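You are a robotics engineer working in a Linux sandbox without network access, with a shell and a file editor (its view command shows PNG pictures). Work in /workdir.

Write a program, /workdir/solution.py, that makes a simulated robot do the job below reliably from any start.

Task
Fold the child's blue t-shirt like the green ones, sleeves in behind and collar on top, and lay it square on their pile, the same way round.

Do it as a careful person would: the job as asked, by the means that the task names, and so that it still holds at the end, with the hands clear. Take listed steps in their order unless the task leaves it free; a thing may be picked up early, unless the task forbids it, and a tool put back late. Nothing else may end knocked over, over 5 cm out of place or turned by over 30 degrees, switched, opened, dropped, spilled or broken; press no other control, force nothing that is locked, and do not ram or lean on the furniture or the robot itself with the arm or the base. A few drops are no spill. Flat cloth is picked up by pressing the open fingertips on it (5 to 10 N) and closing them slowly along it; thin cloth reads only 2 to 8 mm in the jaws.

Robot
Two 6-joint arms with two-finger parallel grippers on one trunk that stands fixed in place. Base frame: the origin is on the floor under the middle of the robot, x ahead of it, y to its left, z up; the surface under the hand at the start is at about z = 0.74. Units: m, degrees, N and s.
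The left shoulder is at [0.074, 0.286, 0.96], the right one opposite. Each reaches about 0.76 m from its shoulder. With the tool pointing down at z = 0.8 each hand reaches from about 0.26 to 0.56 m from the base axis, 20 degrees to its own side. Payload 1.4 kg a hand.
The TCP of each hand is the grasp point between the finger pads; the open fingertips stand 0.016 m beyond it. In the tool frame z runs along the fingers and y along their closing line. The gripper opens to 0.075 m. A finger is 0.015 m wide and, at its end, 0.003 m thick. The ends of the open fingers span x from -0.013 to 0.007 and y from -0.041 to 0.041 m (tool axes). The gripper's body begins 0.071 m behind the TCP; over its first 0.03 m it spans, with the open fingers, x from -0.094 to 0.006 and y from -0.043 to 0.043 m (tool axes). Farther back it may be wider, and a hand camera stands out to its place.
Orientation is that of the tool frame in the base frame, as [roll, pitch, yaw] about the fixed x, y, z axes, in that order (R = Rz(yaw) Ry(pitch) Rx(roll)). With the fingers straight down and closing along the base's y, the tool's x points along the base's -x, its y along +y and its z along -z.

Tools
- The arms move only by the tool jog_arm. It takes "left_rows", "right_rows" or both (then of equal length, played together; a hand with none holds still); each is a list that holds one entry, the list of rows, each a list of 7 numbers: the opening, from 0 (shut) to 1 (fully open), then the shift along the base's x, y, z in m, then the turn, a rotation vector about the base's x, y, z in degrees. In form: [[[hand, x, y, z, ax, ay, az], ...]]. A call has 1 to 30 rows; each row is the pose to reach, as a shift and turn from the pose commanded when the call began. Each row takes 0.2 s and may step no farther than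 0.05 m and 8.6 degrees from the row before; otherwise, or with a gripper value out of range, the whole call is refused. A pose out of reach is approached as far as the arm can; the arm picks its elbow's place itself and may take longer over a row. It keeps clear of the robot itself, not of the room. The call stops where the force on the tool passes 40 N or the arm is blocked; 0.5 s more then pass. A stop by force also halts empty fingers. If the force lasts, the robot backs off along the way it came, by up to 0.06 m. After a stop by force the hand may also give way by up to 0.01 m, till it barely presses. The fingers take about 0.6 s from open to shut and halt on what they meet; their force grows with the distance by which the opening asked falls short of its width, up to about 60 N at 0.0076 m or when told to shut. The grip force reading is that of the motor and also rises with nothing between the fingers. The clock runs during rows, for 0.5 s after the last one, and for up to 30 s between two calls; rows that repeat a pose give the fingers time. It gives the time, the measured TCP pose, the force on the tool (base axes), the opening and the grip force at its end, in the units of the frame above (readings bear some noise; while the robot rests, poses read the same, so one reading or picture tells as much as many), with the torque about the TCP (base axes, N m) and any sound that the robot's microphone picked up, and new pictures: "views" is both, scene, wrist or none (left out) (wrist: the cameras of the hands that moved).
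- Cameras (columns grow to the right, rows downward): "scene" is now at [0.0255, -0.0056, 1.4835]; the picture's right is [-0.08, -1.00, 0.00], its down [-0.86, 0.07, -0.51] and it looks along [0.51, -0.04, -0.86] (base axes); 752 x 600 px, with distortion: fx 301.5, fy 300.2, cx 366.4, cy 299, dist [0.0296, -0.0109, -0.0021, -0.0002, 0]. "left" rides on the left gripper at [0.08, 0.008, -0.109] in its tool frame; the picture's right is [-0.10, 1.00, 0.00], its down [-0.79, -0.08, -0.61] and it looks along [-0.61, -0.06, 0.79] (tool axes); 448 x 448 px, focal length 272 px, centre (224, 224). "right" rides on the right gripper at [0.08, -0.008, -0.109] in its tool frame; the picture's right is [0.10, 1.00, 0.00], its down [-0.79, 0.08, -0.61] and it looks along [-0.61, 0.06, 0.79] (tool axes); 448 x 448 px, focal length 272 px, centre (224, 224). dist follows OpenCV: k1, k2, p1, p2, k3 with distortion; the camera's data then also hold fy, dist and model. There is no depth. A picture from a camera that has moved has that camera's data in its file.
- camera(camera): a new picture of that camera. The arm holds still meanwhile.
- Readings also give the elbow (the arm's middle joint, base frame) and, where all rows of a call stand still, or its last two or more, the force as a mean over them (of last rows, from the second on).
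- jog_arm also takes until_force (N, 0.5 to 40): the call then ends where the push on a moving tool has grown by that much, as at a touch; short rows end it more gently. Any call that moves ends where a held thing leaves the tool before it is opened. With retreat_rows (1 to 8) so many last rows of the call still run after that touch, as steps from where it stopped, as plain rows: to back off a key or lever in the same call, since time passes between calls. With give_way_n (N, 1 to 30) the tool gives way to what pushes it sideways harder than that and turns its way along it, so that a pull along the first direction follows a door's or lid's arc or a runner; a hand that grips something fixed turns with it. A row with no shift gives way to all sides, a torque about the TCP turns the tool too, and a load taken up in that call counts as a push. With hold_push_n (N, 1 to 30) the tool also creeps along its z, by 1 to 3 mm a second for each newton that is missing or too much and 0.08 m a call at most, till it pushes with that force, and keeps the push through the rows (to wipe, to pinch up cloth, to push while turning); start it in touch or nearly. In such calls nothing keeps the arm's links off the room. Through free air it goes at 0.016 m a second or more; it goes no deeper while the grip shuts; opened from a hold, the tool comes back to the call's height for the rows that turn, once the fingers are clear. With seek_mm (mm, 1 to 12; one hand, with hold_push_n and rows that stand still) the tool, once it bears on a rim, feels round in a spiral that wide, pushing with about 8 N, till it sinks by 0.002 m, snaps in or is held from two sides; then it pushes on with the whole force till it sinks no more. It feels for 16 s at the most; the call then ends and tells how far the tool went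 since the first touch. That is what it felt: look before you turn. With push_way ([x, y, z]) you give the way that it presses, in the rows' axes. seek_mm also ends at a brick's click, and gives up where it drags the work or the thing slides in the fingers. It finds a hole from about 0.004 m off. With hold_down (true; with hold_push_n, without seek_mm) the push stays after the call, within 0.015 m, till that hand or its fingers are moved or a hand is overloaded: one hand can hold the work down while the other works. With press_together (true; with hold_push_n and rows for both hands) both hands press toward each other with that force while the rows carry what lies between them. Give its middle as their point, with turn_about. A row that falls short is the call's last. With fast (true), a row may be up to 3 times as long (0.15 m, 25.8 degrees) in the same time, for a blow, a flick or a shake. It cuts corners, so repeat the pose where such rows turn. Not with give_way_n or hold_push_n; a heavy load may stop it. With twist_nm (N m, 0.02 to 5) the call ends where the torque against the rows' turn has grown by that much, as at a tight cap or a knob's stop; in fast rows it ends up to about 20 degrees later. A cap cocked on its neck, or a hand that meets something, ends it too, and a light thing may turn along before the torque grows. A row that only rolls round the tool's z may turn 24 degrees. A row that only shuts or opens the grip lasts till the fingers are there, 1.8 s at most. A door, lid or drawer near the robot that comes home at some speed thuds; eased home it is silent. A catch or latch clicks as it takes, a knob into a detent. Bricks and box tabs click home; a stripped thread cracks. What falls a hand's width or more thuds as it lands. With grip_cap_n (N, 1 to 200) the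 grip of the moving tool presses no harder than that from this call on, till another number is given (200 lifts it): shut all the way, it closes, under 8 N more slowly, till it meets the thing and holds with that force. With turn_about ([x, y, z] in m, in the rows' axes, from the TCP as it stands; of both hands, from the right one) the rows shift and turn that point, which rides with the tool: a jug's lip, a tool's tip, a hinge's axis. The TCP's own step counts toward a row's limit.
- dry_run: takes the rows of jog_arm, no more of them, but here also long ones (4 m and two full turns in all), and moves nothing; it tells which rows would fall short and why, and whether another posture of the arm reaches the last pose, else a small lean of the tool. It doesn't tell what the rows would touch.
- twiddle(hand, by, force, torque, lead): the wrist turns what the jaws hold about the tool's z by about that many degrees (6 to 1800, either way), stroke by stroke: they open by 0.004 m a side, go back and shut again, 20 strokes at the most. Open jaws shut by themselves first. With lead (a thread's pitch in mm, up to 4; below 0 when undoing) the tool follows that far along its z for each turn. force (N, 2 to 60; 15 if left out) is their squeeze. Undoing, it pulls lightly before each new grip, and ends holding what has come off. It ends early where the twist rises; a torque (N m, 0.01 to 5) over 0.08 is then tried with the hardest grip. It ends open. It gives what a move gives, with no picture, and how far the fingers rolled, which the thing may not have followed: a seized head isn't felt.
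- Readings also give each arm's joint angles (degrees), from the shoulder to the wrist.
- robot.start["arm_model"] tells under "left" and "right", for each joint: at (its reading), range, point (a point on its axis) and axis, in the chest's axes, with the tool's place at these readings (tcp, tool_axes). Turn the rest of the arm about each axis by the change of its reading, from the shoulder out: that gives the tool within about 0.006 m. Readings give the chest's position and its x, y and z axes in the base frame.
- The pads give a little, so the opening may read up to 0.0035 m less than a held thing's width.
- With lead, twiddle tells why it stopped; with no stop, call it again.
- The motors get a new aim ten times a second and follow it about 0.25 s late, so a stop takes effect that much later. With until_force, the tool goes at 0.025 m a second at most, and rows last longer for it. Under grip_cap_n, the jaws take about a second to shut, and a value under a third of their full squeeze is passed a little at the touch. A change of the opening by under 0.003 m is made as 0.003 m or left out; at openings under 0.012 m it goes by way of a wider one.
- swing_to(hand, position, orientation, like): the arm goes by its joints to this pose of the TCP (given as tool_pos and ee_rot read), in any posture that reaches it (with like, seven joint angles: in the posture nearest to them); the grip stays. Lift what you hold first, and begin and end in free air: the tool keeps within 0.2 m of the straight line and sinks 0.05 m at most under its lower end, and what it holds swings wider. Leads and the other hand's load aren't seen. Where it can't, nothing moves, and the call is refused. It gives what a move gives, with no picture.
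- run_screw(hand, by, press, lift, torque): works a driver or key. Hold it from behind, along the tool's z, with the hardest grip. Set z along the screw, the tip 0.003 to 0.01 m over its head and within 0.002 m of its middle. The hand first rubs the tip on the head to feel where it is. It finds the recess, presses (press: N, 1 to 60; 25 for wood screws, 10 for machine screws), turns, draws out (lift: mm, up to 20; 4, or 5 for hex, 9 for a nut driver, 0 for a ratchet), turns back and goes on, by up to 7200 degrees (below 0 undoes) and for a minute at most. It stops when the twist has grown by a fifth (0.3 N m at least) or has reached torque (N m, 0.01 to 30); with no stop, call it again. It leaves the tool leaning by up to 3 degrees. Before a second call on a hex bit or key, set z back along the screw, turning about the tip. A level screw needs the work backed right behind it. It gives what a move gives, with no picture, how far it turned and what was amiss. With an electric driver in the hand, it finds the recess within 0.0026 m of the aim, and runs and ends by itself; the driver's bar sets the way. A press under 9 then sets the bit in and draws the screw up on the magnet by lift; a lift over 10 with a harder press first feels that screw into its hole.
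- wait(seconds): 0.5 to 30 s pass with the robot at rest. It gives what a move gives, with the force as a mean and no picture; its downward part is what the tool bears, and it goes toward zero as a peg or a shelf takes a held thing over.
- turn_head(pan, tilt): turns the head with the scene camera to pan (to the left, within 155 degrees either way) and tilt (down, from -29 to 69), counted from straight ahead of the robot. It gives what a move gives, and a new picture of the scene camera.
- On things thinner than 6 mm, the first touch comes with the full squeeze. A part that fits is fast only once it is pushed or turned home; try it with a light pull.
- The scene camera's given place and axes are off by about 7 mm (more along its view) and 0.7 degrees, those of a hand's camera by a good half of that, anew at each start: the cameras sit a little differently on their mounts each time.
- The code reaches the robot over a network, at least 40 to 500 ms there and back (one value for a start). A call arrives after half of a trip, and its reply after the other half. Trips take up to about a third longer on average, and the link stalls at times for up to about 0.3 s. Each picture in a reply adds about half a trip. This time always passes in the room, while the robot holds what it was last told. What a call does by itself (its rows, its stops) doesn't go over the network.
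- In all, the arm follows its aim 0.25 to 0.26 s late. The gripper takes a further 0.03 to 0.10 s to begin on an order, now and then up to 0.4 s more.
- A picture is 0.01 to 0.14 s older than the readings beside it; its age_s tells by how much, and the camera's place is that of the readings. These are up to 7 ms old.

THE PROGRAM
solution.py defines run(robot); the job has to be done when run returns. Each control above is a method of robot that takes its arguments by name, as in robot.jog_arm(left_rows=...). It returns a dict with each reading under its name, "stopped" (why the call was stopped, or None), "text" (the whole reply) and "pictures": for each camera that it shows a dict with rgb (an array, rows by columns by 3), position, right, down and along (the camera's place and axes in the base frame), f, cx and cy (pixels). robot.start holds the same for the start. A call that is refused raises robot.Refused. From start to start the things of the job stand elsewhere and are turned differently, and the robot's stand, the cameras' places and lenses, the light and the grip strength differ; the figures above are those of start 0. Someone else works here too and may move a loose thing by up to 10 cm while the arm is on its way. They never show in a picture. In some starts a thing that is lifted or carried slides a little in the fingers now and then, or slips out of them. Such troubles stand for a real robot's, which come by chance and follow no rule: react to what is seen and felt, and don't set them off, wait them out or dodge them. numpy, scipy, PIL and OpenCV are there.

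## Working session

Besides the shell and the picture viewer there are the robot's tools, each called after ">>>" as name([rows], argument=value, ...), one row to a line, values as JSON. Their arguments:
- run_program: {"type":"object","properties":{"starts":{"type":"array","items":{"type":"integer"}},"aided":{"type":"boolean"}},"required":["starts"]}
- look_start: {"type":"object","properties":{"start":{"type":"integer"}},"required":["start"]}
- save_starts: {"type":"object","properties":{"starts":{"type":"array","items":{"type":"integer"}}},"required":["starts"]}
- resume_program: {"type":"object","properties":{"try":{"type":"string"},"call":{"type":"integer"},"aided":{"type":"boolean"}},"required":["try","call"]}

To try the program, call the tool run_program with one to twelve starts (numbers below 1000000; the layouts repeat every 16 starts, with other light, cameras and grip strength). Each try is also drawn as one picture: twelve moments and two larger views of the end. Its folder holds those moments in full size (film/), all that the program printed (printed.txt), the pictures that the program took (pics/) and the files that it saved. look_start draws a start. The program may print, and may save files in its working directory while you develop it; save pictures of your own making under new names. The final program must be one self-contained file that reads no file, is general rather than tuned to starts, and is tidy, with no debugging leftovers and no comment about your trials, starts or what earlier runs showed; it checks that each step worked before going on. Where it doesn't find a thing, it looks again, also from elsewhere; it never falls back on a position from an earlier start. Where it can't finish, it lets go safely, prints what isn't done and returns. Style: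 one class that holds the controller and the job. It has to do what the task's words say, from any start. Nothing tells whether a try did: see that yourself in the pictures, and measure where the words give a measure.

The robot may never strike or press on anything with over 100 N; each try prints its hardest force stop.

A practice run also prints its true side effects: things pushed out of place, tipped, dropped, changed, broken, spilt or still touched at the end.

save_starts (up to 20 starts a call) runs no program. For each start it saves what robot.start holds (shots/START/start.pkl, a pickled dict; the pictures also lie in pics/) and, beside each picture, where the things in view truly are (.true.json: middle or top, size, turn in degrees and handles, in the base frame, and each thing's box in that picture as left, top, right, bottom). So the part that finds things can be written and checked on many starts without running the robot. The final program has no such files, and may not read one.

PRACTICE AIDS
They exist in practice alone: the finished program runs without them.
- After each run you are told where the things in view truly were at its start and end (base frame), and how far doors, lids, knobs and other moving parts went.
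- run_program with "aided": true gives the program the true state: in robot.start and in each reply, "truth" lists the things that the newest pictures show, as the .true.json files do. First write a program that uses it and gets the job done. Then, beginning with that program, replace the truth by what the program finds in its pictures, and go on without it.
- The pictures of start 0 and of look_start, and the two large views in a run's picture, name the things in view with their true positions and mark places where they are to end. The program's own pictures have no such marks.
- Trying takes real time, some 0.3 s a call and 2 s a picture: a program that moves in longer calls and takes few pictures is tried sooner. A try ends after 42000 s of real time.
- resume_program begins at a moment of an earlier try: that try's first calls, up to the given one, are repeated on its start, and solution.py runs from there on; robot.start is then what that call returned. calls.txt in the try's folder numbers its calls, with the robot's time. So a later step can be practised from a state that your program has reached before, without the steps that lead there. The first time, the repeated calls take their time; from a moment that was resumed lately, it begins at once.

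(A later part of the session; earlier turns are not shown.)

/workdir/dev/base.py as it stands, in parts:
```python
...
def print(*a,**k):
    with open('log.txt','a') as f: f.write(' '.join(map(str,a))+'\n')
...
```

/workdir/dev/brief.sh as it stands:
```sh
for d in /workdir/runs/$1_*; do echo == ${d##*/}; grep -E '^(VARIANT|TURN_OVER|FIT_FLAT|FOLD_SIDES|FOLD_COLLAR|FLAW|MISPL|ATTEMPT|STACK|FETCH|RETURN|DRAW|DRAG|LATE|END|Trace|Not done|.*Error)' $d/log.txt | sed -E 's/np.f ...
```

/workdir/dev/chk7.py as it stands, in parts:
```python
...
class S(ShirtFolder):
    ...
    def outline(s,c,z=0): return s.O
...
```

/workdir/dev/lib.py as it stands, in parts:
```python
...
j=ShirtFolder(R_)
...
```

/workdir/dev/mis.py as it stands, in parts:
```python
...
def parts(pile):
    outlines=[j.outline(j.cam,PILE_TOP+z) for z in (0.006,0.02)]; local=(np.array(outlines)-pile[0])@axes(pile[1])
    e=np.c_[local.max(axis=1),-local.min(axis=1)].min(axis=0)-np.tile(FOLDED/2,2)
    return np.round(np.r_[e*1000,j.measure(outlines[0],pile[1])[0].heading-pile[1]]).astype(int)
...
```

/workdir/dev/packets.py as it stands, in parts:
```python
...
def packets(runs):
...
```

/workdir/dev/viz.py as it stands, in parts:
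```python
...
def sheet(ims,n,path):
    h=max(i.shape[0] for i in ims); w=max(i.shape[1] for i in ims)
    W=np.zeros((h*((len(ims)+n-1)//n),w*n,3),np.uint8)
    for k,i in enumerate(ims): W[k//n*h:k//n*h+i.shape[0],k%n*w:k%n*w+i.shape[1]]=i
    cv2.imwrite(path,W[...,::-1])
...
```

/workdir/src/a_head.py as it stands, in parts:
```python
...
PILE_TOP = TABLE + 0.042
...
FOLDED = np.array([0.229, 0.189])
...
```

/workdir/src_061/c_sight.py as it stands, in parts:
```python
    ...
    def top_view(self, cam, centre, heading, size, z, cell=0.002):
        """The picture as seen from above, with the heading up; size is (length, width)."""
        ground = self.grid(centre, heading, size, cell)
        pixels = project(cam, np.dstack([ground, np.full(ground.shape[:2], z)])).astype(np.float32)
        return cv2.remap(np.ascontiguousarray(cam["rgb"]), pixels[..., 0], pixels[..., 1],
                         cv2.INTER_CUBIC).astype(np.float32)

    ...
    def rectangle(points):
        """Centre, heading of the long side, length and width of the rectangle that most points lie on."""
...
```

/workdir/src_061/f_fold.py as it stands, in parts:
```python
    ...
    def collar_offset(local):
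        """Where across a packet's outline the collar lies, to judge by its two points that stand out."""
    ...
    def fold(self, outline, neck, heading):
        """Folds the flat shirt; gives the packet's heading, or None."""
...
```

```bash
cd /workdir; bash dev/brief.sh 065; ls runs/065_start321 | head -80; cat dev/lib.py; cat dev/viz.py; cat dev/devtools.py
```

```text
== 065_start306
. turned laid [1.27] . . . laid [1.04] FOLD_SIDES (324, 2) FOLD_COLLAR 3.76 FLAW 1.15 FETCH_PILE True DRAW_ON True STACK True MIS 1.26 FLAW 1.26 ATTEMPT None DRAG_IN None . . DRAG_IN None . . . laid [1.20] . laid [1.02] FOLD_SIDES (335, 2) FOLD_COLLAR 1.12 FLAW 0.90 FETCH_PILE True DRAW_ON True STACK True MIS 0.59 FLAW 1.10 ATTEMPT None DRAG_IN None . . . . LATE 

== 065_start311
. turned laid [1.91] . laid [3.19] . . . laid [0.87] FOLD_SIDES (336, 2) FOLD_COLLAR 2.38 FLAW 0.74 FETCH_PILE True DRAW_ON True STACK True MIS 0.78 FLAW 0.73 RETURN_PILE True ATTEMPT 0.78 RETURN_PILE True END Place(centre=([ 0.47, -0.35]), heading=18.34) Place(centre=([ 0.47, -0.35]), heading=3.34) MIS 0.87 

== 065_start321
. turned laid [2.73] . . laid [1.71] . . . . . . turned laid [2.24] turned laid [1.59] . laid [1.55] ATTEMPT None . laid [1.22] . laid LATE 

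== 065_start323
. . turned laid [1.54] . laid [0.61] FOLD_SIDES (354, 2) FOLD_COLLAR -2.52 FLAW 0.68 FETCH_PILE True DRAW_ON True STACK True MIS 0.34 FLAW 0.64 RETURN_PILE True ATTEMPT 0.64 RETURN_PILE True END Place(centre=([ 0.51, -0.31]), heading=4.68) Place(centre=([ 0.53, -0.32]), heading=-6.41) MIS 0.40 

== 065_start324
. turned laid [2.19] . laid [0.62] FOLD_SIDES (360, 2) FOLD_COLLAR -0.84 FLAW 1.08 FETCH_PILE True DRAW_ON True STACK True MIS 0.71 FLAW 0.63 RETURN_PILE True ATTEMPT 0.71 RETURN_PILE True END Place(centre=([ 0.49, -0.29 ]), heading=-4.62) Place(centre=([ 0.49 , -0.29]), heading=-2.30) MIS 0.71 

== 065_start326
. . . laid [0.67] FOLD_SIDES (357, 2) FOLD_COLLAR 0.64 FLAW 0.76 FETCH_PILE True DRAW_ON True STACK True MIS 0.54 FLAW 0.85 RETURN_PILE True ATTEMPT 0.85 RETURN_PILE True END Place(centre=([ 0.48, -0.40]), heading=-25.81) Place(centre=([ 0.50, -0.40]), heading=-16.58) MIS 0.34 

== 065_start328
. . turned laid [2.27] . laid [2.52] . laid [0.66] FOLD_SIDES (424, 2) FOLD_COLLAR 3.28 FLAW 0.88 FETCH_PILE True DRAW_ON True STACK True MIS 0.95 FLAW 0.65 ATTEMPT None DRAG_IN None . . . . turned laid [0.46] FOLD_SIDES (428, 2) FOLD_COLLAR 1.56 FLAW 0.70 FETCH_PILE True DRAW_ON True STACK True MIS 0.27 FLAW 0.60 RETURN_PILE True ATTEMPT 0.60 RETURN_PILE True END Place(centre=([ 0.47, -0.49]), heading=-14.02) Place(centre=([ 0.50, -0.49]), heading=-3.02) MIS 0.26 

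== 065_start332
. turned laid [0.60] FOLD_SIDES (431, 2) FOLD_COLLAR 0.28 FLAW 0.72 FETCH_PILE True DRAW_ON True STACK True MIS 0.29 FLAW 0.85 RETURN_PILE True ATTEMPT 0.85 RETURN_PILE True END Place(centre=([ 0.51, -0.43]), heading=-10.69) Place(centre=([ 0.53, -0.43]), heading=-26.39) MIS 0.32 

== 065_start333
. . . laid [0.89] FOLD_SIDES (363, 2) FOLD_COLLAR 0.01 FLAW 0.76 FETCH_PILE True DRAW_ON True STACK True MIS 0.81 FLAW 0.76 RETURN_PILE True ATTEMPT 0.81 RETURN_PILE True END Place(centre=([ 0.53, -0.23]), heading=36.94) Place(centre=([ 0.54 , -0.21]), heading=23.08) MIS 0.81 

== 065_start337
. . turned laid [1.71] . laid [0.65] FOLD_SIDES (327, 2) FOLD_COLLAR 29.86 FLAW 0.90 FETCH_PILE True DRAW_ON True STACK True MIS 0.23 FLAW 0.77 RETURN_PILE True ATTEMPT 0.77 RETURN_PILE True END Place(centre=([ 0.14, -0.61]), heading=-55.00) Place(centre=([ 0.14, -0.61]), heading=-45.14) MIS 0.30 

== 065_start341
. . laid [1.41] . . . laid [1.76] . laid [0.68] FOLD_SIDES (357, 2) FOLD_COLLAR -19.69 FLAW 0.86 FETCH_PILE True DRAW_ON True STACK True MIS 0.89 FLAW 1.56 ATTEMPT None DRAG_IN None . . . laid [0.73] FOLD_SIDES (362, 2) FOLD_COLLAR -26.96 FLAW 0.73 FETCH_PILE True DRAW_ON True STACK True MIS 1.37 FLAW 1.35 ATTEMPT None DRAG_IN None . DRAG_IN None . . . turned LATE 

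== 065_start357
. . . . . laid [0.66] FOLD_SIDES (306, 2) FOLD_COLLAR -26.60 FLAW 0.97 FETCH_PILE True DRAW_ON True STACK True MIS 0.29 FLAW 0.85 RETURN_PILE True ATTEMPT 0.85 RETURN_PILE True END Place(centre=([ 0.67, -0.02]), heading=69.44) Place(centre=([ 0.66, -0.05]), heading=74.44) MIS 0.71 

calls.txt
film
film.png
log.txt
p001_scene_look_around.pkl
p002_scene_look_around.pkl
p023_scene_sight_pile.pkl
p024_scene_sight_pile.pkl
p025_scene_prepare.pkl
p026_scene_sight_pile.pkl
p027_scene_sight_pile.pkl
p028_scene_spread.pkl
p030_scene_sight_pile.pkl
p031_scene_sight_pile.pkl
p032_scene_spread.pkl
p034_scene_turn_over.pkl
p035_scene_sight_pile.pkl
p036_scene_sight_pile.pkl
p037_scene_spread.pkl
p039_scene_turn_over.pkl
p040_scene_sight_pile.pkl
p041_scene_sight_pile.pkl
p042_scene_spread.pkl
p044_scene_sight_pile.pkl
p045_scene_sight_pile.pkl
p046_scene_spread.pkl
p048_scene_sight_pile.pkl
p049_scene_sight_pile.pkl
p050_scene_spread.pkl
p052_scene_turn_over.pkl
p053_scene_sight_pile.pkl
p054_scene_sight_pile.pkl
p055_scene_spread.pkl
p057_scene_sight_pile.pkl
p058_scene_sight_pile.pkl
p059_scene_spread.pkl
p061_scene_sight_pile.pkl
p062_scene_sight_pile.pkl
p063_scene_spread.pkl
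p065_scene_sight_pile.pkl
p066_scene_sight_pile.pkl
p067_scene_spread.pkl
p069_scene_sight_pile.pkl
p070_scene_sight_pile.pkl
p071_scene_spread.pkl
p073_scene_sight_pile.pkl
p074_scene_sight_pile.pkl
p075_scene_spread.pkl
p077_scene_sight_pile.pkl
p078_scene_sight_pile.pkl
p079_scene_spread.pkl
p081_scene_turn_over.pkl
p082_scene_sight_pile.pkl
p083_scene_sight_pile.pkl
p084_scene_spread.pkl
p086_scene_turn_over.pkl
p087_scene_sight_pile.pkl
p088_scene_sight_pile.pkl
p089_scene_spread.pkl
p091_scene_turn_over.pkl
p092_scene_sight_pile.pkl
p093_scene_sight_pile.pkl
p094_scene_spread.pkl
p096_scene_turn_over.pkl
p097_scene_sight_pile.pkl
p098_scene_sight_pile.pkl
p099_scene_spread.pkl
p101_scene_sight_pile.pkl
p102_scene_sight_pile.pkl
p103_scene_spread.pkl
p105_scene_turn_over.pkl
p106_scene_sight_pile.pkl
p107_scene_sight_pile.pkl
p108_scene_spread.pkl
p109_scene_look_around.pkl
p110_scene_look_around.pkl
p111_scene_sight_pile.pkl
p112_scene_sight_pile.pkl
p113_scene_spread.pkl
p115_scene_sight_pile.pkl
import sys,glob,pickle,numpy as np,cv2
sys.path.insert(0,'/workdir/dev'); import viz
exec(''.join(open(f).read() for f in sorted(glob.glob('/workdir/src/[a-y]_*.py'))))
np.set_printoptions(precision=3,suppress=True,linewidth=160)
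class R_: start=pickle.load(open('/workdir/shots/0/start.pkl','rb'))
j=ShirtFolder(R_)
import __main__; __main__.Pile=namedtuple("Pile","centre heading length width"); __main__.Place=Place
def load(f): return pickle.load(open(f,'rb'))
import numpy as np, cv2, pickle, json
def project(cam,P):
    d=np.asarray(P,float)-cam['position']
    z=d@np.array(cam['along']); x=d@np.array(cam['right'])/z; y=d@np.array(cam['down'])/z
    if 'dist' in cam:
        k1,k2,p1,p2,k3=cam['dist']; r2=np.minimum(x*x+y*y,4); g=1+k1*r2+k2*r2**2+k3*r2**3
        x,y=x*g+2*p1*x*y+p2*(r2+2*x*x),y*g+p1*(r2+2*y*y)+2*p2*x*y
    return np.stack([cam['cx']+cam['f']*x,cam['cy']+cam.get('fy',cam['f'])*y],-1)
def top(cam,z=0.742,res=0.002,xr=(-0.1,1.0),yr=(-0.9,0.8)):
    X,Y=np.meshgrid(np.arange(xr[1],xr[0],-res),np.arange(yr[1],yr[0],-res),indexing='ij')
    uv=project(cam,np.stack([X,Y,np.full_like(X,z)],-1)).astype(np.float32)
    return cv2.remap(np.ascontiguousarray(cam['rgb']),uv[...,0],uv[...,1],cv2.INTER_CUBIC), (lambda p:(int(round((yr[1]-p[1])/res)),int(round((xr[1]-p[0])/res))))
def load(png):
    c=json.load(open(png[:-4]+'.json')); c['rgb']=cv2.imread(png)[...,::-1]; return c
def sheet(ims,n,path):
    h=max(i.shape[0] for i in ims); w=max(i.shape[1] for i in ims)
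    W=np.zeros((h*((len(ims)+n-1)//n),w*n,3),np.uint8)
    for k,i in enumerate(ims): W[k//n*h:k//n*h+i.shape[0],k%n*w:k%n*w+i.shape[1]]=i
    cv2.imwrite(path,W[...,::-1])
COL=[(255,0,0),(255,140,0),(0,200,0),(0,255,255),(255,0,255)]
def keys(c):
    for t in c.get('truth',[]):
        if 'blue' in t['name']: return np.array(t['own_corners']+[t['neck']])
    return []
def show(f,mode='raw',size=400,crop=None,zoom=None):
    c=pickle.load(open(f,'rb')); K=keys(c)
    if mode=='top':
        if zoom:
            w=float(zoom); b=[t for t in c['truth'] if 'blue' in t['name']][0]; x,y=b['centre'][:2]
            im,px=top(c,z=b['centre'][2],res=w/size,xr=(x-w/2,x+w/2-1e-6),yr=(y-w/2,y+w/2-1e-6)); im=im.copy()
        else: im,px=top(c,res=0.75/size,xr=(0.15,0.9),yr=(-0.35,0.4) if crop is None else crop); im=im.copy()
        for k,col in zip(K,COL): cv2.circle(im,px(k),3,col,-1)
    else:
        im=np.ascontiguousarray(c['rgb']); o=np.zeros(2)
        if 'dist' in c:
            x0,y0,w=crop or (176,40,400); im=im[y0:y0+w,x0:x0+w]; o=np.array([x0,y0])
        k_=size/im.shape[0]; im=cv2.resize(im,None,fx=k_,fy=k_,interpolation=cv2.INTER_CUBIC)
        for k,col in zip(K,COL): cv2.circle(im,tuple(((project(c,k)-o)*k_).astype(int).tolist()),3,col,-1)
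        for h,t in c.get('tips',{}).items(): cv2.drawMarker(im,tuple(np.clip((project(c,t)-o)*k_,-1e4,1e4).astype(int).tolist()),(255,255,0),0,8)
    cv2.putText(im,f.split('/')[-2][-7:]+' '+f.split('/')[-1][:-4],(3,12),0,.42,(255,0,0),1)
    return im
if __name__=='__main__':
    import sys,glob
    n=int(sys.argv[1]); size=int(sys.argv[2]); ims=[]
    for a in sys.argv[3:]:
        mode='raw'
        if a.startswith('top:'): mode='top'; a=a[4:]
        for f in sorted(glob.glob(a)): ims.append(show(f,mode,size))
    sheet(ims,n,'/workdir/tmp/r.png')

import time, pickle, sys
np.set_printoptions(precision=3,suppress=True,linewidth=160)
def print(*a,**k):
    with open('log.txt','a') as f: f.write(re.sub(r'np.float64\((-?\d+\.\d{1,3})\d*\)',r'\1',' '.join(map(str,a))).replace('array','')+'\n')
class Tap:
    """logs calls, keeps pictures and state"""
    def __init__(s,robot): s.r=robot; s.start=robot.start; s.Refused=robot.Refused; s.n=0; s.t0=time.time(); s.job=None; s.tag=''
    def who(s):
        f=sys._getframe(2); names=[]
        while f and len(names)<2:
            if f.f_code.co_name not in('move','carry','survey','<dictcomp>','look','photo'): names.append(f.f_code.co_name)
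            f=f.f_back
        return names
    def jog_arm(s,**k):
        rep=s.r.jog_arm(**k); j=s.job; j.reading=rep
        o=f"{'<'.join(s.who())} t={rep['t']:.1f} w={time.time()-s.t0:.0f}"+(f" STOP={rep['stopped']}" if rep['stopped'] else '')
        for h in HANDS:
            if h+'_rows' in k: o+=f" |{h[0]} {j.tip(h)} e{np.round(1000*(j.tip(h)-j.aim[h][0])).astype(int)} F{np.round(rep[h+'_force']).astype(int)} w{rep[h+'_gripper_width']*1000:.1f}"
        print(o)
        for l in rep['text'].split('\n'):
            if not l.startswith(('t:','left_','right_','chest','head pan','left joints','right joints','truth','stopped')): print('     >',l[:200])
        s.dump(rep['t']); return rep
    def dump(s,t):
        d={k:(tuple(v) if isinstance(v,Place) else v) for k,v in vars(s.job).items() if k not in('robot','reading','cam','background') and not callable(v)}
        with open('state.pkl','ab') as f: pickle.dump((t,d),f)
    def camera(s,camera):
        rep=s.r.camera(camera=camera); j=s.job; s.n+=1; c=rep['pictures'][camera]
        if s.who()[0] in('show_hand',): return rep
        if s.who()[0]=='has_moved' and not j.__dict__.get('keep'): return rep
        if camera=='scene' and hasattr(j,'corrected'): c=j.corrected(c,j.camera_error)
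        tr=rep.get('truth',[]); tr=tr['things'] if isinstance(tr,dict) else tr
        pickle.dump(dict(c,truth=tr,tips={h:j.tip(h) for h in HANDS},Rs={h:j.pose(h)[1] for h in HANDS},open=dict(j.opening),table=j.table,pile=j.pile and tuple(j.pile),origin=j.origin),open(f'p{s.n:03d}_{camera}_{s.tag or s.who()[0]}.pkl','wb')); s.tag=''
        s.truth=tr
        for t in tr:
            if 'blue' in t['name']: s.K=np.array(t['own_corners']+[t['neck']]); s.blue=t; print(f'   pic{s.n} truth',s.K.tolist(),t['lies_open'],t['top_z'],[(u['centre'][:2],u['yaw']+90) for u in sorted([u for u in tr if 'green' in u['name']],key=lambda u:-u['centre'][2])])
        s.dump(j.reading['t']); return rep
    def dry_run(s,**k):
        try: rep=s.r.dry_run(**k)
        except s.Refused as e: print('     dry refused',e); raise
        if 'every row' not in rep['text']: print('     dry',rep['text'][:130])
        return rep
    def __getattr__(s,k): return getattr(s.r,k)
def begin(robot,cls):
    tap=Tap(robot); j=tap.job=cls(tap)
    if 'STATE' in globals(): vars(j).update(pickle.loads(bytes.fromhex(STATE)))
    for k in('pile','home'):
        if getattr(j,k): setattr(j,k,Place(*getattr(j,k)[:2]))
    return j
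def snap(j,tag,cam='scene'):
    j.robot.tag=tag; c=j.robot.camera(cam)['pictures'][cam]
    return j.corrected(c,j.camera_error) if cam=='scene' else c
def check(j,ways,tag=''):
    rows=j.rows(ways); print('   check',tag,len(rows),'clear',round(min(j.clearance(r) for r in rows),3),'slack',[round(min(j.slack(h,*r[h][:2]) for r in rows)) for h in ways])
```

```bash
cd /workdir; python dev/viz.py 6 270 'runs/065_start321/p*_spread*'
```

```text
(no output)
```

View /workdir/tmp/r.png

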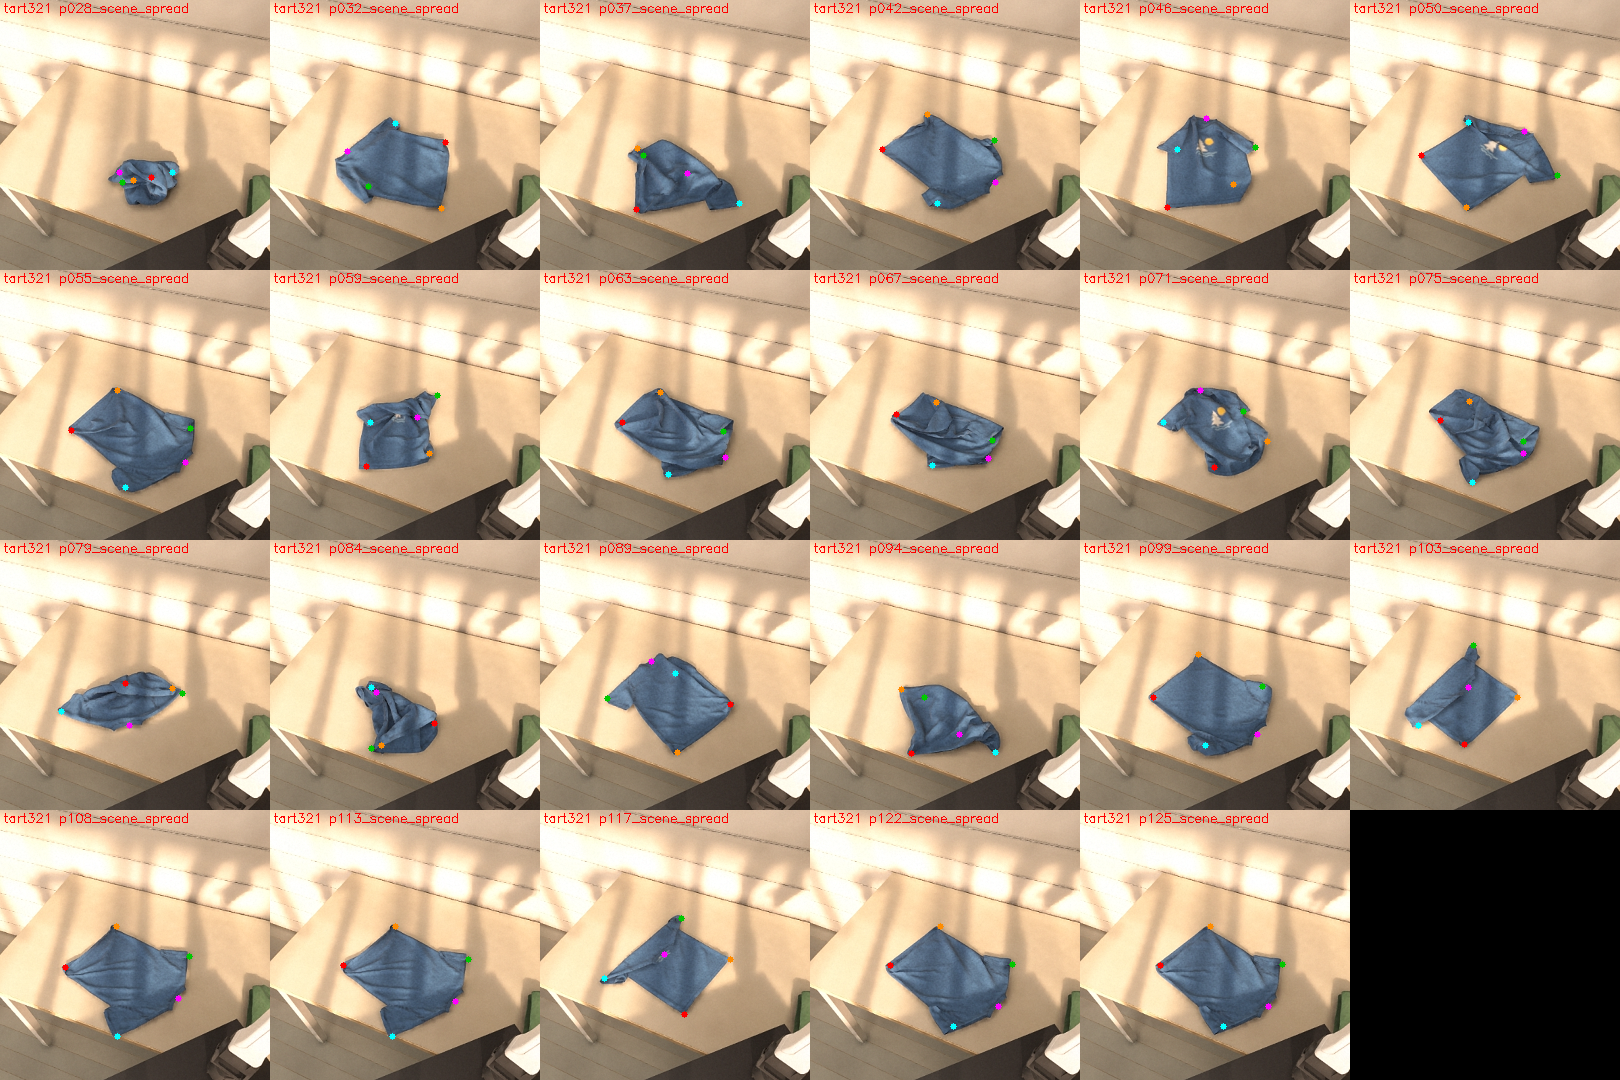

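```bash
cd /workdir; cat dev/big.py; python dev/big.py '065_start321/p099*' '065_start321/p108*' '065_start321/p117*' '065_start321/p122*' '065_start321/p125*' '065_start321/p055*'; grep -n -A60 'pic117 ' runs/065_start321/log.txt | cut -c1-260 | head -90
```

```text
"""big.py GLOBS: large top views of packets"""
import sys,glob; exec(open('/workdir/dev/lib.py').read()); ims=[]
for g in sys.argv[1:]:
  for f in sorted(glob.glob('/workdir/runs/'+g)):
    c=load(f); K=viz.keys(c); z=K[:,2].mean()+0.003; O=j.outline(c,z); ctr=(O.min(0)+O.max(0))/2; S=max(0.33,np.ptp(O,axis=0).max()+0.04)
    im=np.ascontiguousarray(j.top_view(c,ctr,0,(S,S),z,S/399.5).clip(0,255).astype(np.uint8)); cv2.putText(im,f[14:].replace('start','').replace('_scene',''),(3,12),0,.5,(255,0,0),1)
    for k,col in zip(K,viz.COL): cv2.circle(im,tuple(((S/2-(k[:2]-ctr))/S*400).astype(int)[::-1].tolist()),3,col,-1)
    ims.append(im)
viz.sheet(ims,4,'/workdir/tmp/r.png')
356:   pic117 truth [[0.342, -0.208, 0.742], [0.503, -0.471, 0.742], [0.77, -0.368, 0.761], [0.574, 0.02, 0.76], [0.617, -0.232, 0.746]] 0.74 0.766 [([0.137, -0.625], -44.0), ([0.138, -0.622], -47.0)]
357-   plan [ 0.348 -0.207] [ 0.512 -0.462] True [0, 1] [0.007, 0.012]
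358-pinch<hang t=933.8 w=4393 |l [ 0.359 -0.209  0.76 ] e[ 0 -2  0] F[-8 12  1] w37.2 |r [ 0.514 -0.457  0.762] e[ 1 -6  2] F[-3  0  1] w37.2
359-pinch<hang t=937.9 w=4424 |l [ 0.363 -0.214  0.752] e[ 12 -20  23] F[ 2 -2  4] w1.8 |r [ 0.509 -0.456  0.74 ] e[ 9 -9  9] F[-2  0  2] w2.1
360-hang<turn_over t=942.9 w=4478 |l [ 0.398 -0.009  1.185] e[-3 -4 -5] F[-3  2 -7] w1.5 |r [ 0.401 -0.296  1.184] e[-1 -2 -6] F[5 0 6] w2.1
361-tighten<hang t=943.9 w=4488 |l [ 0.399 -0.001  1.187] e[-3 -8 -3] F[ 1 -2  0] w1.5 |r [ 0.399 -0.305  1.184] e[-3  2 -6] F[-4 -1 -8] w2.1
362-   pic119 truth [[0.386, -0.009, 1.177], [0.384, -0.308, 1.192], [0.401, -0.311, 0.844], [0.367, -0.005, 0.835], [0.391, -0.173, 0.771]] 0.15 1.206 []
363-lay_away<turn_over t=951.2 w=4568 |l [ 0.608 -0.041  0.764] e[-1 -6  6] F[-1  0  1] w1.5 |r [ 0.741 -0.301  0.756] e[-3 -4 -2] F[13  0 -3] w2.1
364-let_go<lay_away t=958.1 w=4596 |l [0.197 0.546 0.978] e[-3 -4 -2] F[-1 -4 -3] w16.5 |r [ 0.202 -0.556  0.979] e[ 2 -6 -1] F[ 0 -4  1] w17.1
365-TURN_OVER  laid
366-   pic120 truth [[0.618, -0.05, 0.753], [0.746, -0.306, 0.757], [0.459, -0.498, 0.751], [0.297, -0.185, 0.752], [0.314, -0.362, 0.749]] 0.91 0.766 [([0.137, -0.625], -44.0), ([0.138, -0.622], -47.0)]
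367-sight_pile<g t=962.7 w=4600 |r [0.565 0.053 0.98 ] e[-3 -2  0] F[-11  -7  -4] w17.1
368-   pic121 truth [[0.618, -0.05, 0.753], [0.746, -0.306, 0.757], [0.459, -0.498, 0.751], [0.297, -0.185, 0.752], [0.314, -0.362, 0.749]] 0.91 0.766 []
369-rest<sight_pile t=967.5 w=4604 |r [ 0.202 -0.547  0.982] e[2 3 2] F[-3  5 -5] w17.1
370-SIGHT_PILE  Place(centre=([ 0.146, -0.616]), heading=-47.070)
371-   pic122 truth [[0.618, -0.05, 0.753], [0.746, -0.306, 0.757], [0.459, -0.498, 0.751], [0.297, -0.185, 0.752], [0.314, -0.362, 0.749]] 0.91 0.766 [([0.137, -0.625], -44.0), ([0.138, -0.622], -47.0)]
372-FIT_FLAT  (([ 0.314, -0.358]), 28.589403304478555, np.float32(1.2263274))
373-   plan [ 0.295 -0.319] [ 0.537 -0.425] True [4, 2] [0.047, 0.106]
374-pinch<hang t=975.3 w=4612 |l [ 0.306 -0.311  0.817] e[ 5  3 57] F[-4 10  2] w37.5 |r [ 0.523 -0.421  0.812] e[-4  0 52] F[-12   2  -1] w38.1
375-     > left hand out of reach, approached as far as the arm can: row 22 (row 22: the arm would meet the other arm; short by 0.005 m and 1.0 degrees)
376-put_down<hang t=976.6 w=4613 |l [ 0.304 -0.312  0.818] e[-2 -1 -9] F[-2  8  0] w37.5 |r [ 0.523 -0.421  0.814] e[ 0  0 -7] F[-4  0 -1] w38.1
377-     > left hand out of reach, approached as far as the arm can: row 2 (row 2: the arm would meet the other arm; short by 0.005 m and 0.0 degrees)
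378-rest<put_down t=977.7 w=4614 |l [ 0.303 -0.311  0.816] e[ 103 -861 -164] F[-4 10  0] w37.5 |r [ 0.522 -0.42   0.841] e[ 322  130 -139] F[-10   3  -2] w38.1
379-     > left hand out of reach, approached as far as the arm can: row 1 (row 1: the arm would meet the other arm; short by 0.023 m and 1.0 degrees)
380-rest<put_down t=978.8 w=4615 |l [ 0.303 -0.311  0.816] e[ 103 -861 -164] F[ 1 -3  0] w37.5
381-     > left hand out of reach, approached as far as the arm can: row 1 (row 1: the arm would meet the other arm; short by 0.025 m and 1.0 degrees)
382-rest<put_down t=979.8 w=4615 |r [ 0.523 -0.42   0.853] e[ 323  130 -127] F[ 0  1 -1] w38.1
383-     > right hand out of reach, approached as far as the arm can: row 1 (row 1: the arm would meet the other arm; short by 0.015 m and 0.0 degrees)
384-rest<put_down t=980.9 w=4616 |l [ 0.303 -0.311  0.816] e[ 103 -861 -164] F[ 1 -2  0] w37.5
385-     > left hand out of reach, approached as far as the arm can: row 1 (row 1: the arm would meet the other arm; short by 0.027 m and 1.0 degrees)
386-rest<put_down t=981.9 w=4617 |r [ 0.523 -0.42   0.857] e[ 323  130 -123] F[ 1  0 -1] w38.1
387-     > right hand out of reach, approached as far as the arm can: row 1 (row 1: the arm would meet the other arm; short by 0.014 m and 0.0 degrees)
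388-TURN_OVER  None
389-rest<sight_pile t=983.0 w=4618 |l [ 0.303 -0.311  0.816] e[ 103 -861 -164] F[ 1 -2  1] w37.5 |r [ 0.523 -0.42   0.857] e[ 323  130 -123] F[1 0 0] w38.1
390-     > left hand out of reach, approached as far as the arm can: row 1 (row 1: the arm would meet the other arm; short by 0.027 m and 1.0 degrees)
391-     > right hand out of reach, approached as far as the arm can: row 1 (row 1: the arm would meet the other arm; short by 0.006 m and 0.0 degrees)
392-rest<sight_pile t=984.0 w=4618 |l [ 0.303 -0.311  0.816] e[ 103 -861 -164] F[ 2 -3  0] w37.5
393-     > left hand out of reach, approached as far as the arm can: row 1 (row 1: the arm would meet the other arm; short by 0.027 m and 1.0 degrees)
394-rest<sight_pile t=988.2 w=4621 |r [ 0.2   -0.55   0.982] e[0 0 2] F[ 2 -2  1] w38.1
395-rest<sight_pile t=993.7 w=4625 |l [0.198 0.552 0.978] e[-2  2 -2] F[-1 -4 -3] w37.5
396-   pic123 truth [[0.618, -0.05, 0.753], [0.746, -0.306, 0.757], [0.459, -0.498, 0.751], [0.297, -0.185, 0.752], [0.314, -0.362, 0.749]] 0.91 0.766 [([0.137, -0.625], -44.0), ([0.138, -0.622], -47.0)]
397-sight_pile<g t=998.4 w=4629 |r [0.568 0.051 0.981] e[ 0 -4  1] F[-11  -7  -4] w38.1
398-   pic124 truth [[0.618, -0.05, 0.753], [0.746, -0.306, 0.757], [0.459, -0.498, 0.751], [0.297, -0.185, 0.752], [0.314, -0.362, 0.749]] 0.91 0.766 []
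399-rest<sight_pile t=1003.2 w=4633 |r [ 0.201 -0.549  0.985] e[1 1 5] F[-2  5 -3] w38.1
400-SIGHT_PILE  Place(centre=([ 0.146, -0.615]), heading=-46.720)
401-   pic125 truth [[0.618, -0.05, 0.753], [0.746, -0.306, 0.757], [0.459, -0.498, 0.751], [0.297, -0.185, 0.752], [0.314, -0.362, 0.749]] 0.91 0.766 [([0.137, -0.625], -44.0), ([0.138, -0.622], -47.0)]
402-   plan [ 0.629 -0.034] [ 0.76  -0.288] True [0, 1] [0.02, 0.022]
403-pinch<hang t=1010.5 w=4642 |l [ 0.625 -0.039  0.762] e[2 4 2] F[-10   6   2] w37.5 |r [ 0.717 -0.3    0.764] e[-2 -1  4] F[-14   0   2] w38.1
404-pinch<hang t=1014.7 w=4675 |l [ 0.625 -0.045  0.754] e[ 16 -10  28] F[ 7 -6  2] w2.4 |r [ 0.715 -0.3    0.746] e[12 -1 20] F[9 0 0] w2.7
405-hang<turn_over t=1019.0 w=4717 |l [ 0.399 -0.013  1.183] e[-2  0 -7] F[-5  6 -9] w2.4 |r [ 0.405 -0.284  1.193] e[3 3 3] F[-1  0 -4] w2.7
406-tighten<hang t=1020.1 w=4727 |l [ 0.397 -0.006  1.19 ] e[-4 -5  0] F[-3 -1 -3] w2.4 |r [ 0.405 -0.291  1.193] e[3 8 3] F[4 4 6] w2.7
407-   pic127 truth [[0.397, -0.015, 1.181], [0.431, -0.272, 1.207], [0.403, -0.336, 0.917], [0.345, -0.031, 0.849], [0.348, -0.243, 0.825]] 0.19 1.21 []
408-lay_away<turn_over t=1027.3 w=4819 |l [ 0.614 -0.049  0.765] e[ 0 -5  7] F[ 4 -3  0] w2.4 |r [ 0.736 -0.287  0.762] e[-4  1  4] F[-16  -1   2] w2.7
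409-let_go<lay_away t=1033.4 w=4843 |l [0.195 0.549 0.979] e[-5 -1 -1] F[ 0 -2 -3] w16.2 |r [ 0.198 -0.549  0.984] e[-2  1  4] F[ 0  0 -1] w16.5
410-TURN_OVER  laid
411-LATE
```

View /workdir/tmp/r.png

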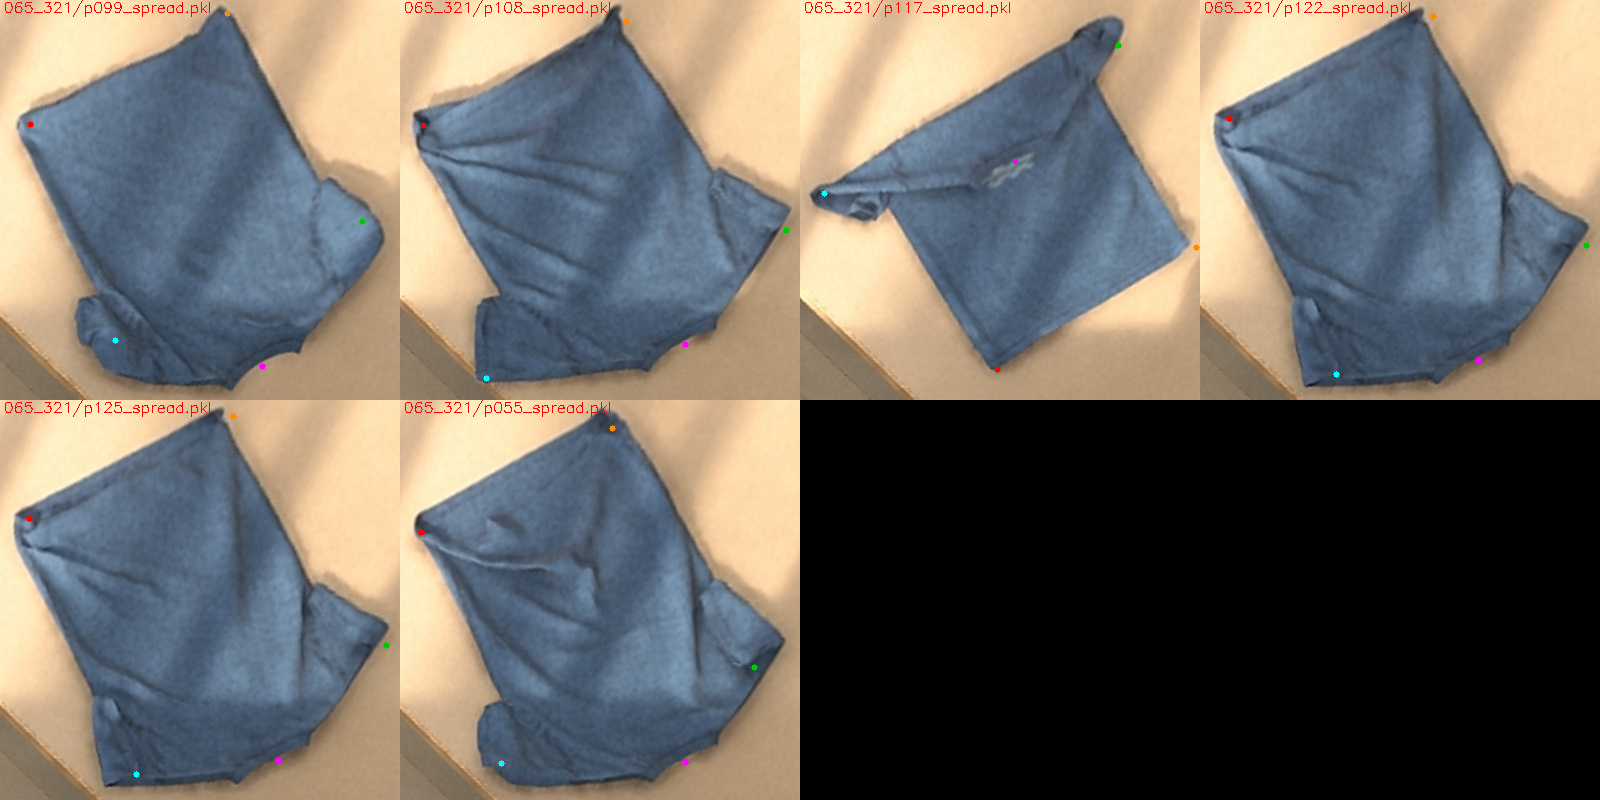

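```bash
cd /workdir; cat dev/packets.py dev/parts.py dev/end.py; ls runs | cut -d_ -f1 | uniq -c | tail -22
```

```text
import re
def packets(runs):
  for run in runs:
    for d in sorted(glob.glob(f'/workdir/runs/{run}_*')):
      P=None
      for l in open(d+'/log.txt'):
        if m:=re.match(r'\s+pic(\d+)',l): n=int(m[1])
        if m:=re.match(r'SIGHT_PILE.*centre=\(\[\s*(\S+?)\s*,\s*(\S+?)\s*\]\), heading=([-\d.]+)',l): P=Place(np.array([float(m[1]),float(m[2])]),float(m[3]))
        if l.startswith('STACK  True') and P:
            for f in glob.glob(f'{d}/p{n:03d}_*'):
                j.cast=None; yield d.split('/')[-1]+' %d'%n,j.balanced(load(f)),P
"""parts.py RUNS: the flaw's parts on table and pile, with sheets"""
import sys,glob,re,inspect; exec(open('/workdir/dev/lib.py').read()); ims=[]
import textwrap
s=open('/workdir/src/f_fold.py').read(); s=textwrap.dedent(s[s.index('    def flaw'):s.index('    def fold(')])
s=s[:s.index('    return max(np.abs')]+'    return np.r_[((bulk + size) / 2 + [0.003, 0.005 - flank] - FOLDED)*1000, sticking_out*1000, empty*100, self.collar_offset(local)*1000, cells[~blue][:, 1].mean()*1000, np.abs(fine - coarse).mean()*1000]\n'
exec(s.replace('def flaw','def parts'))
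for run in sys.argv[1:]:
  for d in sorted(glob.glob(f'/workdir/runs/{run}_*')):
    n=None; st=False
    for l in open(d+'/log.txt'):
        if m:=re.match(r'\s+pic(\d+)',l): n=int(m[1])
        if l.startswith('STACK  True'): st=True
        if l.startswith('FOLD_COLLAR'): st=False
        if l.startswith('FLAW') and st is not None:
            for f in glob.glob(f'{d}/p{n:03d}_*'):
                c=j.cam=load(f); z=PILE_TOP if st else TABLE; O=j.outline(c,z+(0.012 if st else 0.018)); h=-78*c['origin'][1]
                p=parts(j,O,h,z); print(d[-12:],n,'pile ' if st else 'table',np.round(p),round(float(j.flaw(O,h,z)),2))
                ctr=j.rectangle(O)[0]; im=np.ascontiguousarray(j.top_view(c,ctr,0,(0.33,0.33),z+0.012,0.0015).clip(0,255).astype(np.uint8)); cv2.putText(im,d[-12:].replace('start','')+' %.2f'%j.flaw(O,h,z),(3,12),0,.5,(255,0,0),1)
                for k,col in zip(viz.keys(c),viz.COL): cv2.circle(im,tuple(((0.165-(k[:2]-ctr))/0.0015).astype(int)[::-1].tolist()),3,col,-1)
                ims.append(im)
            if st: st=None
viz.sheet(ims,8,'/workdir/tmp/r.png')
"""end.py RUN: the true end states"""
import sys,glob; exec(open('/workdir/dev/lib.py').read())
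for d in sorted(glob.glob(f'/workdir/runs/{sys.argv[1]}_*')):
    F=sorted(glob.glob(d+'/p*scene*.pkl'))
    if not F: continue
    c0,c=load(F[0]),load(F[-1])
    G0=[t for t in c0['truth'] if 'green' in t['name']]; G=[t for t in c['truth'] if 'green' in t['name']]; B=[t for t in c['truth'] if 'blue' in t['name']]
    if not G or not B: print(d[-7:],'no truth'); continue
    B=B[0]; g=G[0]; A=axes(g['yaw']+90); loc=lambda P:np.round((np.array(P)[...,:2]-g['centre'][:2])@A*1000).astype(int).tolist()
    print(d[-7:],'corners',sorted(loc(B['corners'])),'neck',loc(B['neck']),'ctr',loc(B['centre']),'top',B['top_z'],B['lies_open'],'| greens',[(round(float(norm(np.array(a['centre'][:2])-b['centre'][:2]))*1000),wrap(a['yaw']-b['yaw'])) for a,b in zip(G,G0)],'low',loc(G[-1]['centre']),G[-1]['yaw']-g['yaw'])
     12 040
      1 041
     12 042
      8 043
      3 044
      3 045
     12 046
      1 047
      1 048
      1 049
      1 050
      8 051
     12 052
      4 053
     12 054
      1 055
      1 056
      1 057
     12 058
     12 059
     12 060
     12 065
```

```bash
cd /workdir; cat > dev/wr.py <<'E'
import sys,glob,re,textwrap; exec(open('/workdir/dev/lib.py').read()); exec(open('/workdir/dev/packets.py').read()); ims=[]
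s=open('/workdir/src/f_fold.py').read(); s=textwrap.dedent(s[s.index('    def flaw'):s.index('    def fold(')])
s=s[:s.index('    return max(np.abs')]+'    return np.r_[((bulk + size) / 2 + [0.003, 0.005 - flank] - FOLDED)*1000, sticking_out*1000, empty*100, self.collar_offset(local)*1000, cells[~blue][:, 1].mean()*1000, np.abs(fine - coarse).mean()*1000]\n'
exec(s.replace('def flaw','def parts')); R=[]
for name,c,P in packets(sys.argv[1:]):
    j.cam=c; O=j.outline(c,PILE_TOP+0.012); p=parts(j,O,P.heading,PILE_TOP)
    if np.isscalar(p): continue
    B=[t for t in c['truth'] if 'blue' in t['name']][0]
    ctr=j.rectangle(O)[0]; im=np.ascontiguousarray(j.top_view(c,ctr,P.heading,(0.3,0.28),PILE_TOP+0.012,0.0014).clip(0,255).astype(np.uint8)); cv2.putText(im,name.replace('start','')+' w%d z%d'%(p[-1],1000*(B['top_z']-PILE_TOP)),(3,12),0,.42,(255,0,0),1)
    R.append((p[-1],name,p,B['top_z'],im))
R.sort(key=lambda r:-r[0])
for r in R[:32]: print(r[1],np.round(r[2]),r[3])
print(len(R)); print(B)
viz.sheet([r[4] for r in R[:32]],8,'/workdir/tmp/r.png')
E
python dev/wr.py 052 054 058 059 060 065
```

```text
059_start261 70 [-4. 26.  5. 13.  8. 12. 46.] 0.821
059_start273 73 [-26.  24.  17.  16. -24. -12.  39.] 0.825
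059_start277 71 [-11.  16.   4.  13.   9.  10.  38.] 0.821
065_start306 116 [ 2. 22.  6. 12. 10.  3. 34.] 0.812
060_start309 136 [-17.   5.  11.  13. -33.   2.  34.] 0.825
060_start311 136 [-16.  14.   4.  14.  -2.  12.  32.] 0.829
065_start306 67 [-7. 25.  8. 15. 28. 10. 31.] 0.821
058_start205 57 [-11.   9.   3.  11.   1.  -7.  29.] 0.822
058_start202 60 [-12.   4.   4.  11.   5.  -3.  29.] 0.817
054_start164 69 [-14.   3.   4.  10.  -3.   1.  28.] 0.822
065_start357 78 [-3. -1.  6. 11. 13. 14. 27.] 0.824
065_start332 54 [ 4.  7.  5. 11.  3.  8. 27.] 0.816
054_start157 75 [-10.  22.  16.  16.   8.   1.  27.] 0.818
059_start257 72 [ -4.  31.  12.  15.   4. -12.  27.] 0.831
059_start220 60 [ 6. 21. 10. 14. -1.  1. 27.] 0.82
059_start230 60 [-6. 16.  7. 12. -2.  4. 27.] 0.824
060_start305 70 [-16.  11.  10.  14.  -7. -10.  26.] 0.823
058_start229 69 [-7. 18.  6. 13. 12. 16. 25.] 0.821
060_start319 61 [-3.  0.  4. 10.  6.  7. 25.] 0.817
065_start333 58 [ 5.  4.  7. 13.  3. -0. 24.] 0.819
058_start213 70 [-10.  17.   4.  11.  19.  10.  24.] 0.82
065_start311 76 [ 0. 14.  3. 10.  0.  6. 24.] 0.82
065_start337 74 [  2.  -6.   6.  11. -15. -10.  24.] 0.82
059_start293 94 [ -9.  20.   6.  12. -11.  -3.  24.] 0.819
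059_start245 64 [-8. 16.  4. 12. 15. 17. 23.] 0.822
060_start311 81 [-11.  25.  11.  15.   0.  11.  23.] 0.821
058_start212 68 [-19.  22.   5.  10.  19.   2.  23.] 0.818
060_start314 61 [-13.   9.   5.  11.  -1.   3.  23.] 0.821
060_start325 61 [-13.   5.   8.  11.   1.   9.  23.] 0.823
059_start221 65 [  3.  27.   5.  14. -12.  -3.  23.] 0.824
058_start211 65 [-14.   6.   7.  11.  15.  -4.  23.] 0.82
060_start318 64 [-3. 11.  7. 11.  3. 13. 22.] 0.814
60
{'name': 'blue t-shirt', 'centre': [0.411, 0.309, 0.798], 'corners': [[0.439, 0.169, 0.784], [0.551, 0.297, 0.79], [0.398, 0.43, 0.802], [0.287, 0.301, 0.799]], 'top_z': 0.824, 'own_corners': [[0.466, 0.282, 0.79], [0.455, 0.279, 0.795], [0.436, 0.296, 0.802], [0.421, 0.337, 0.805]], 'lies_open': 0.28, 'neck': [0.512, 0.229, 0.786]}
```

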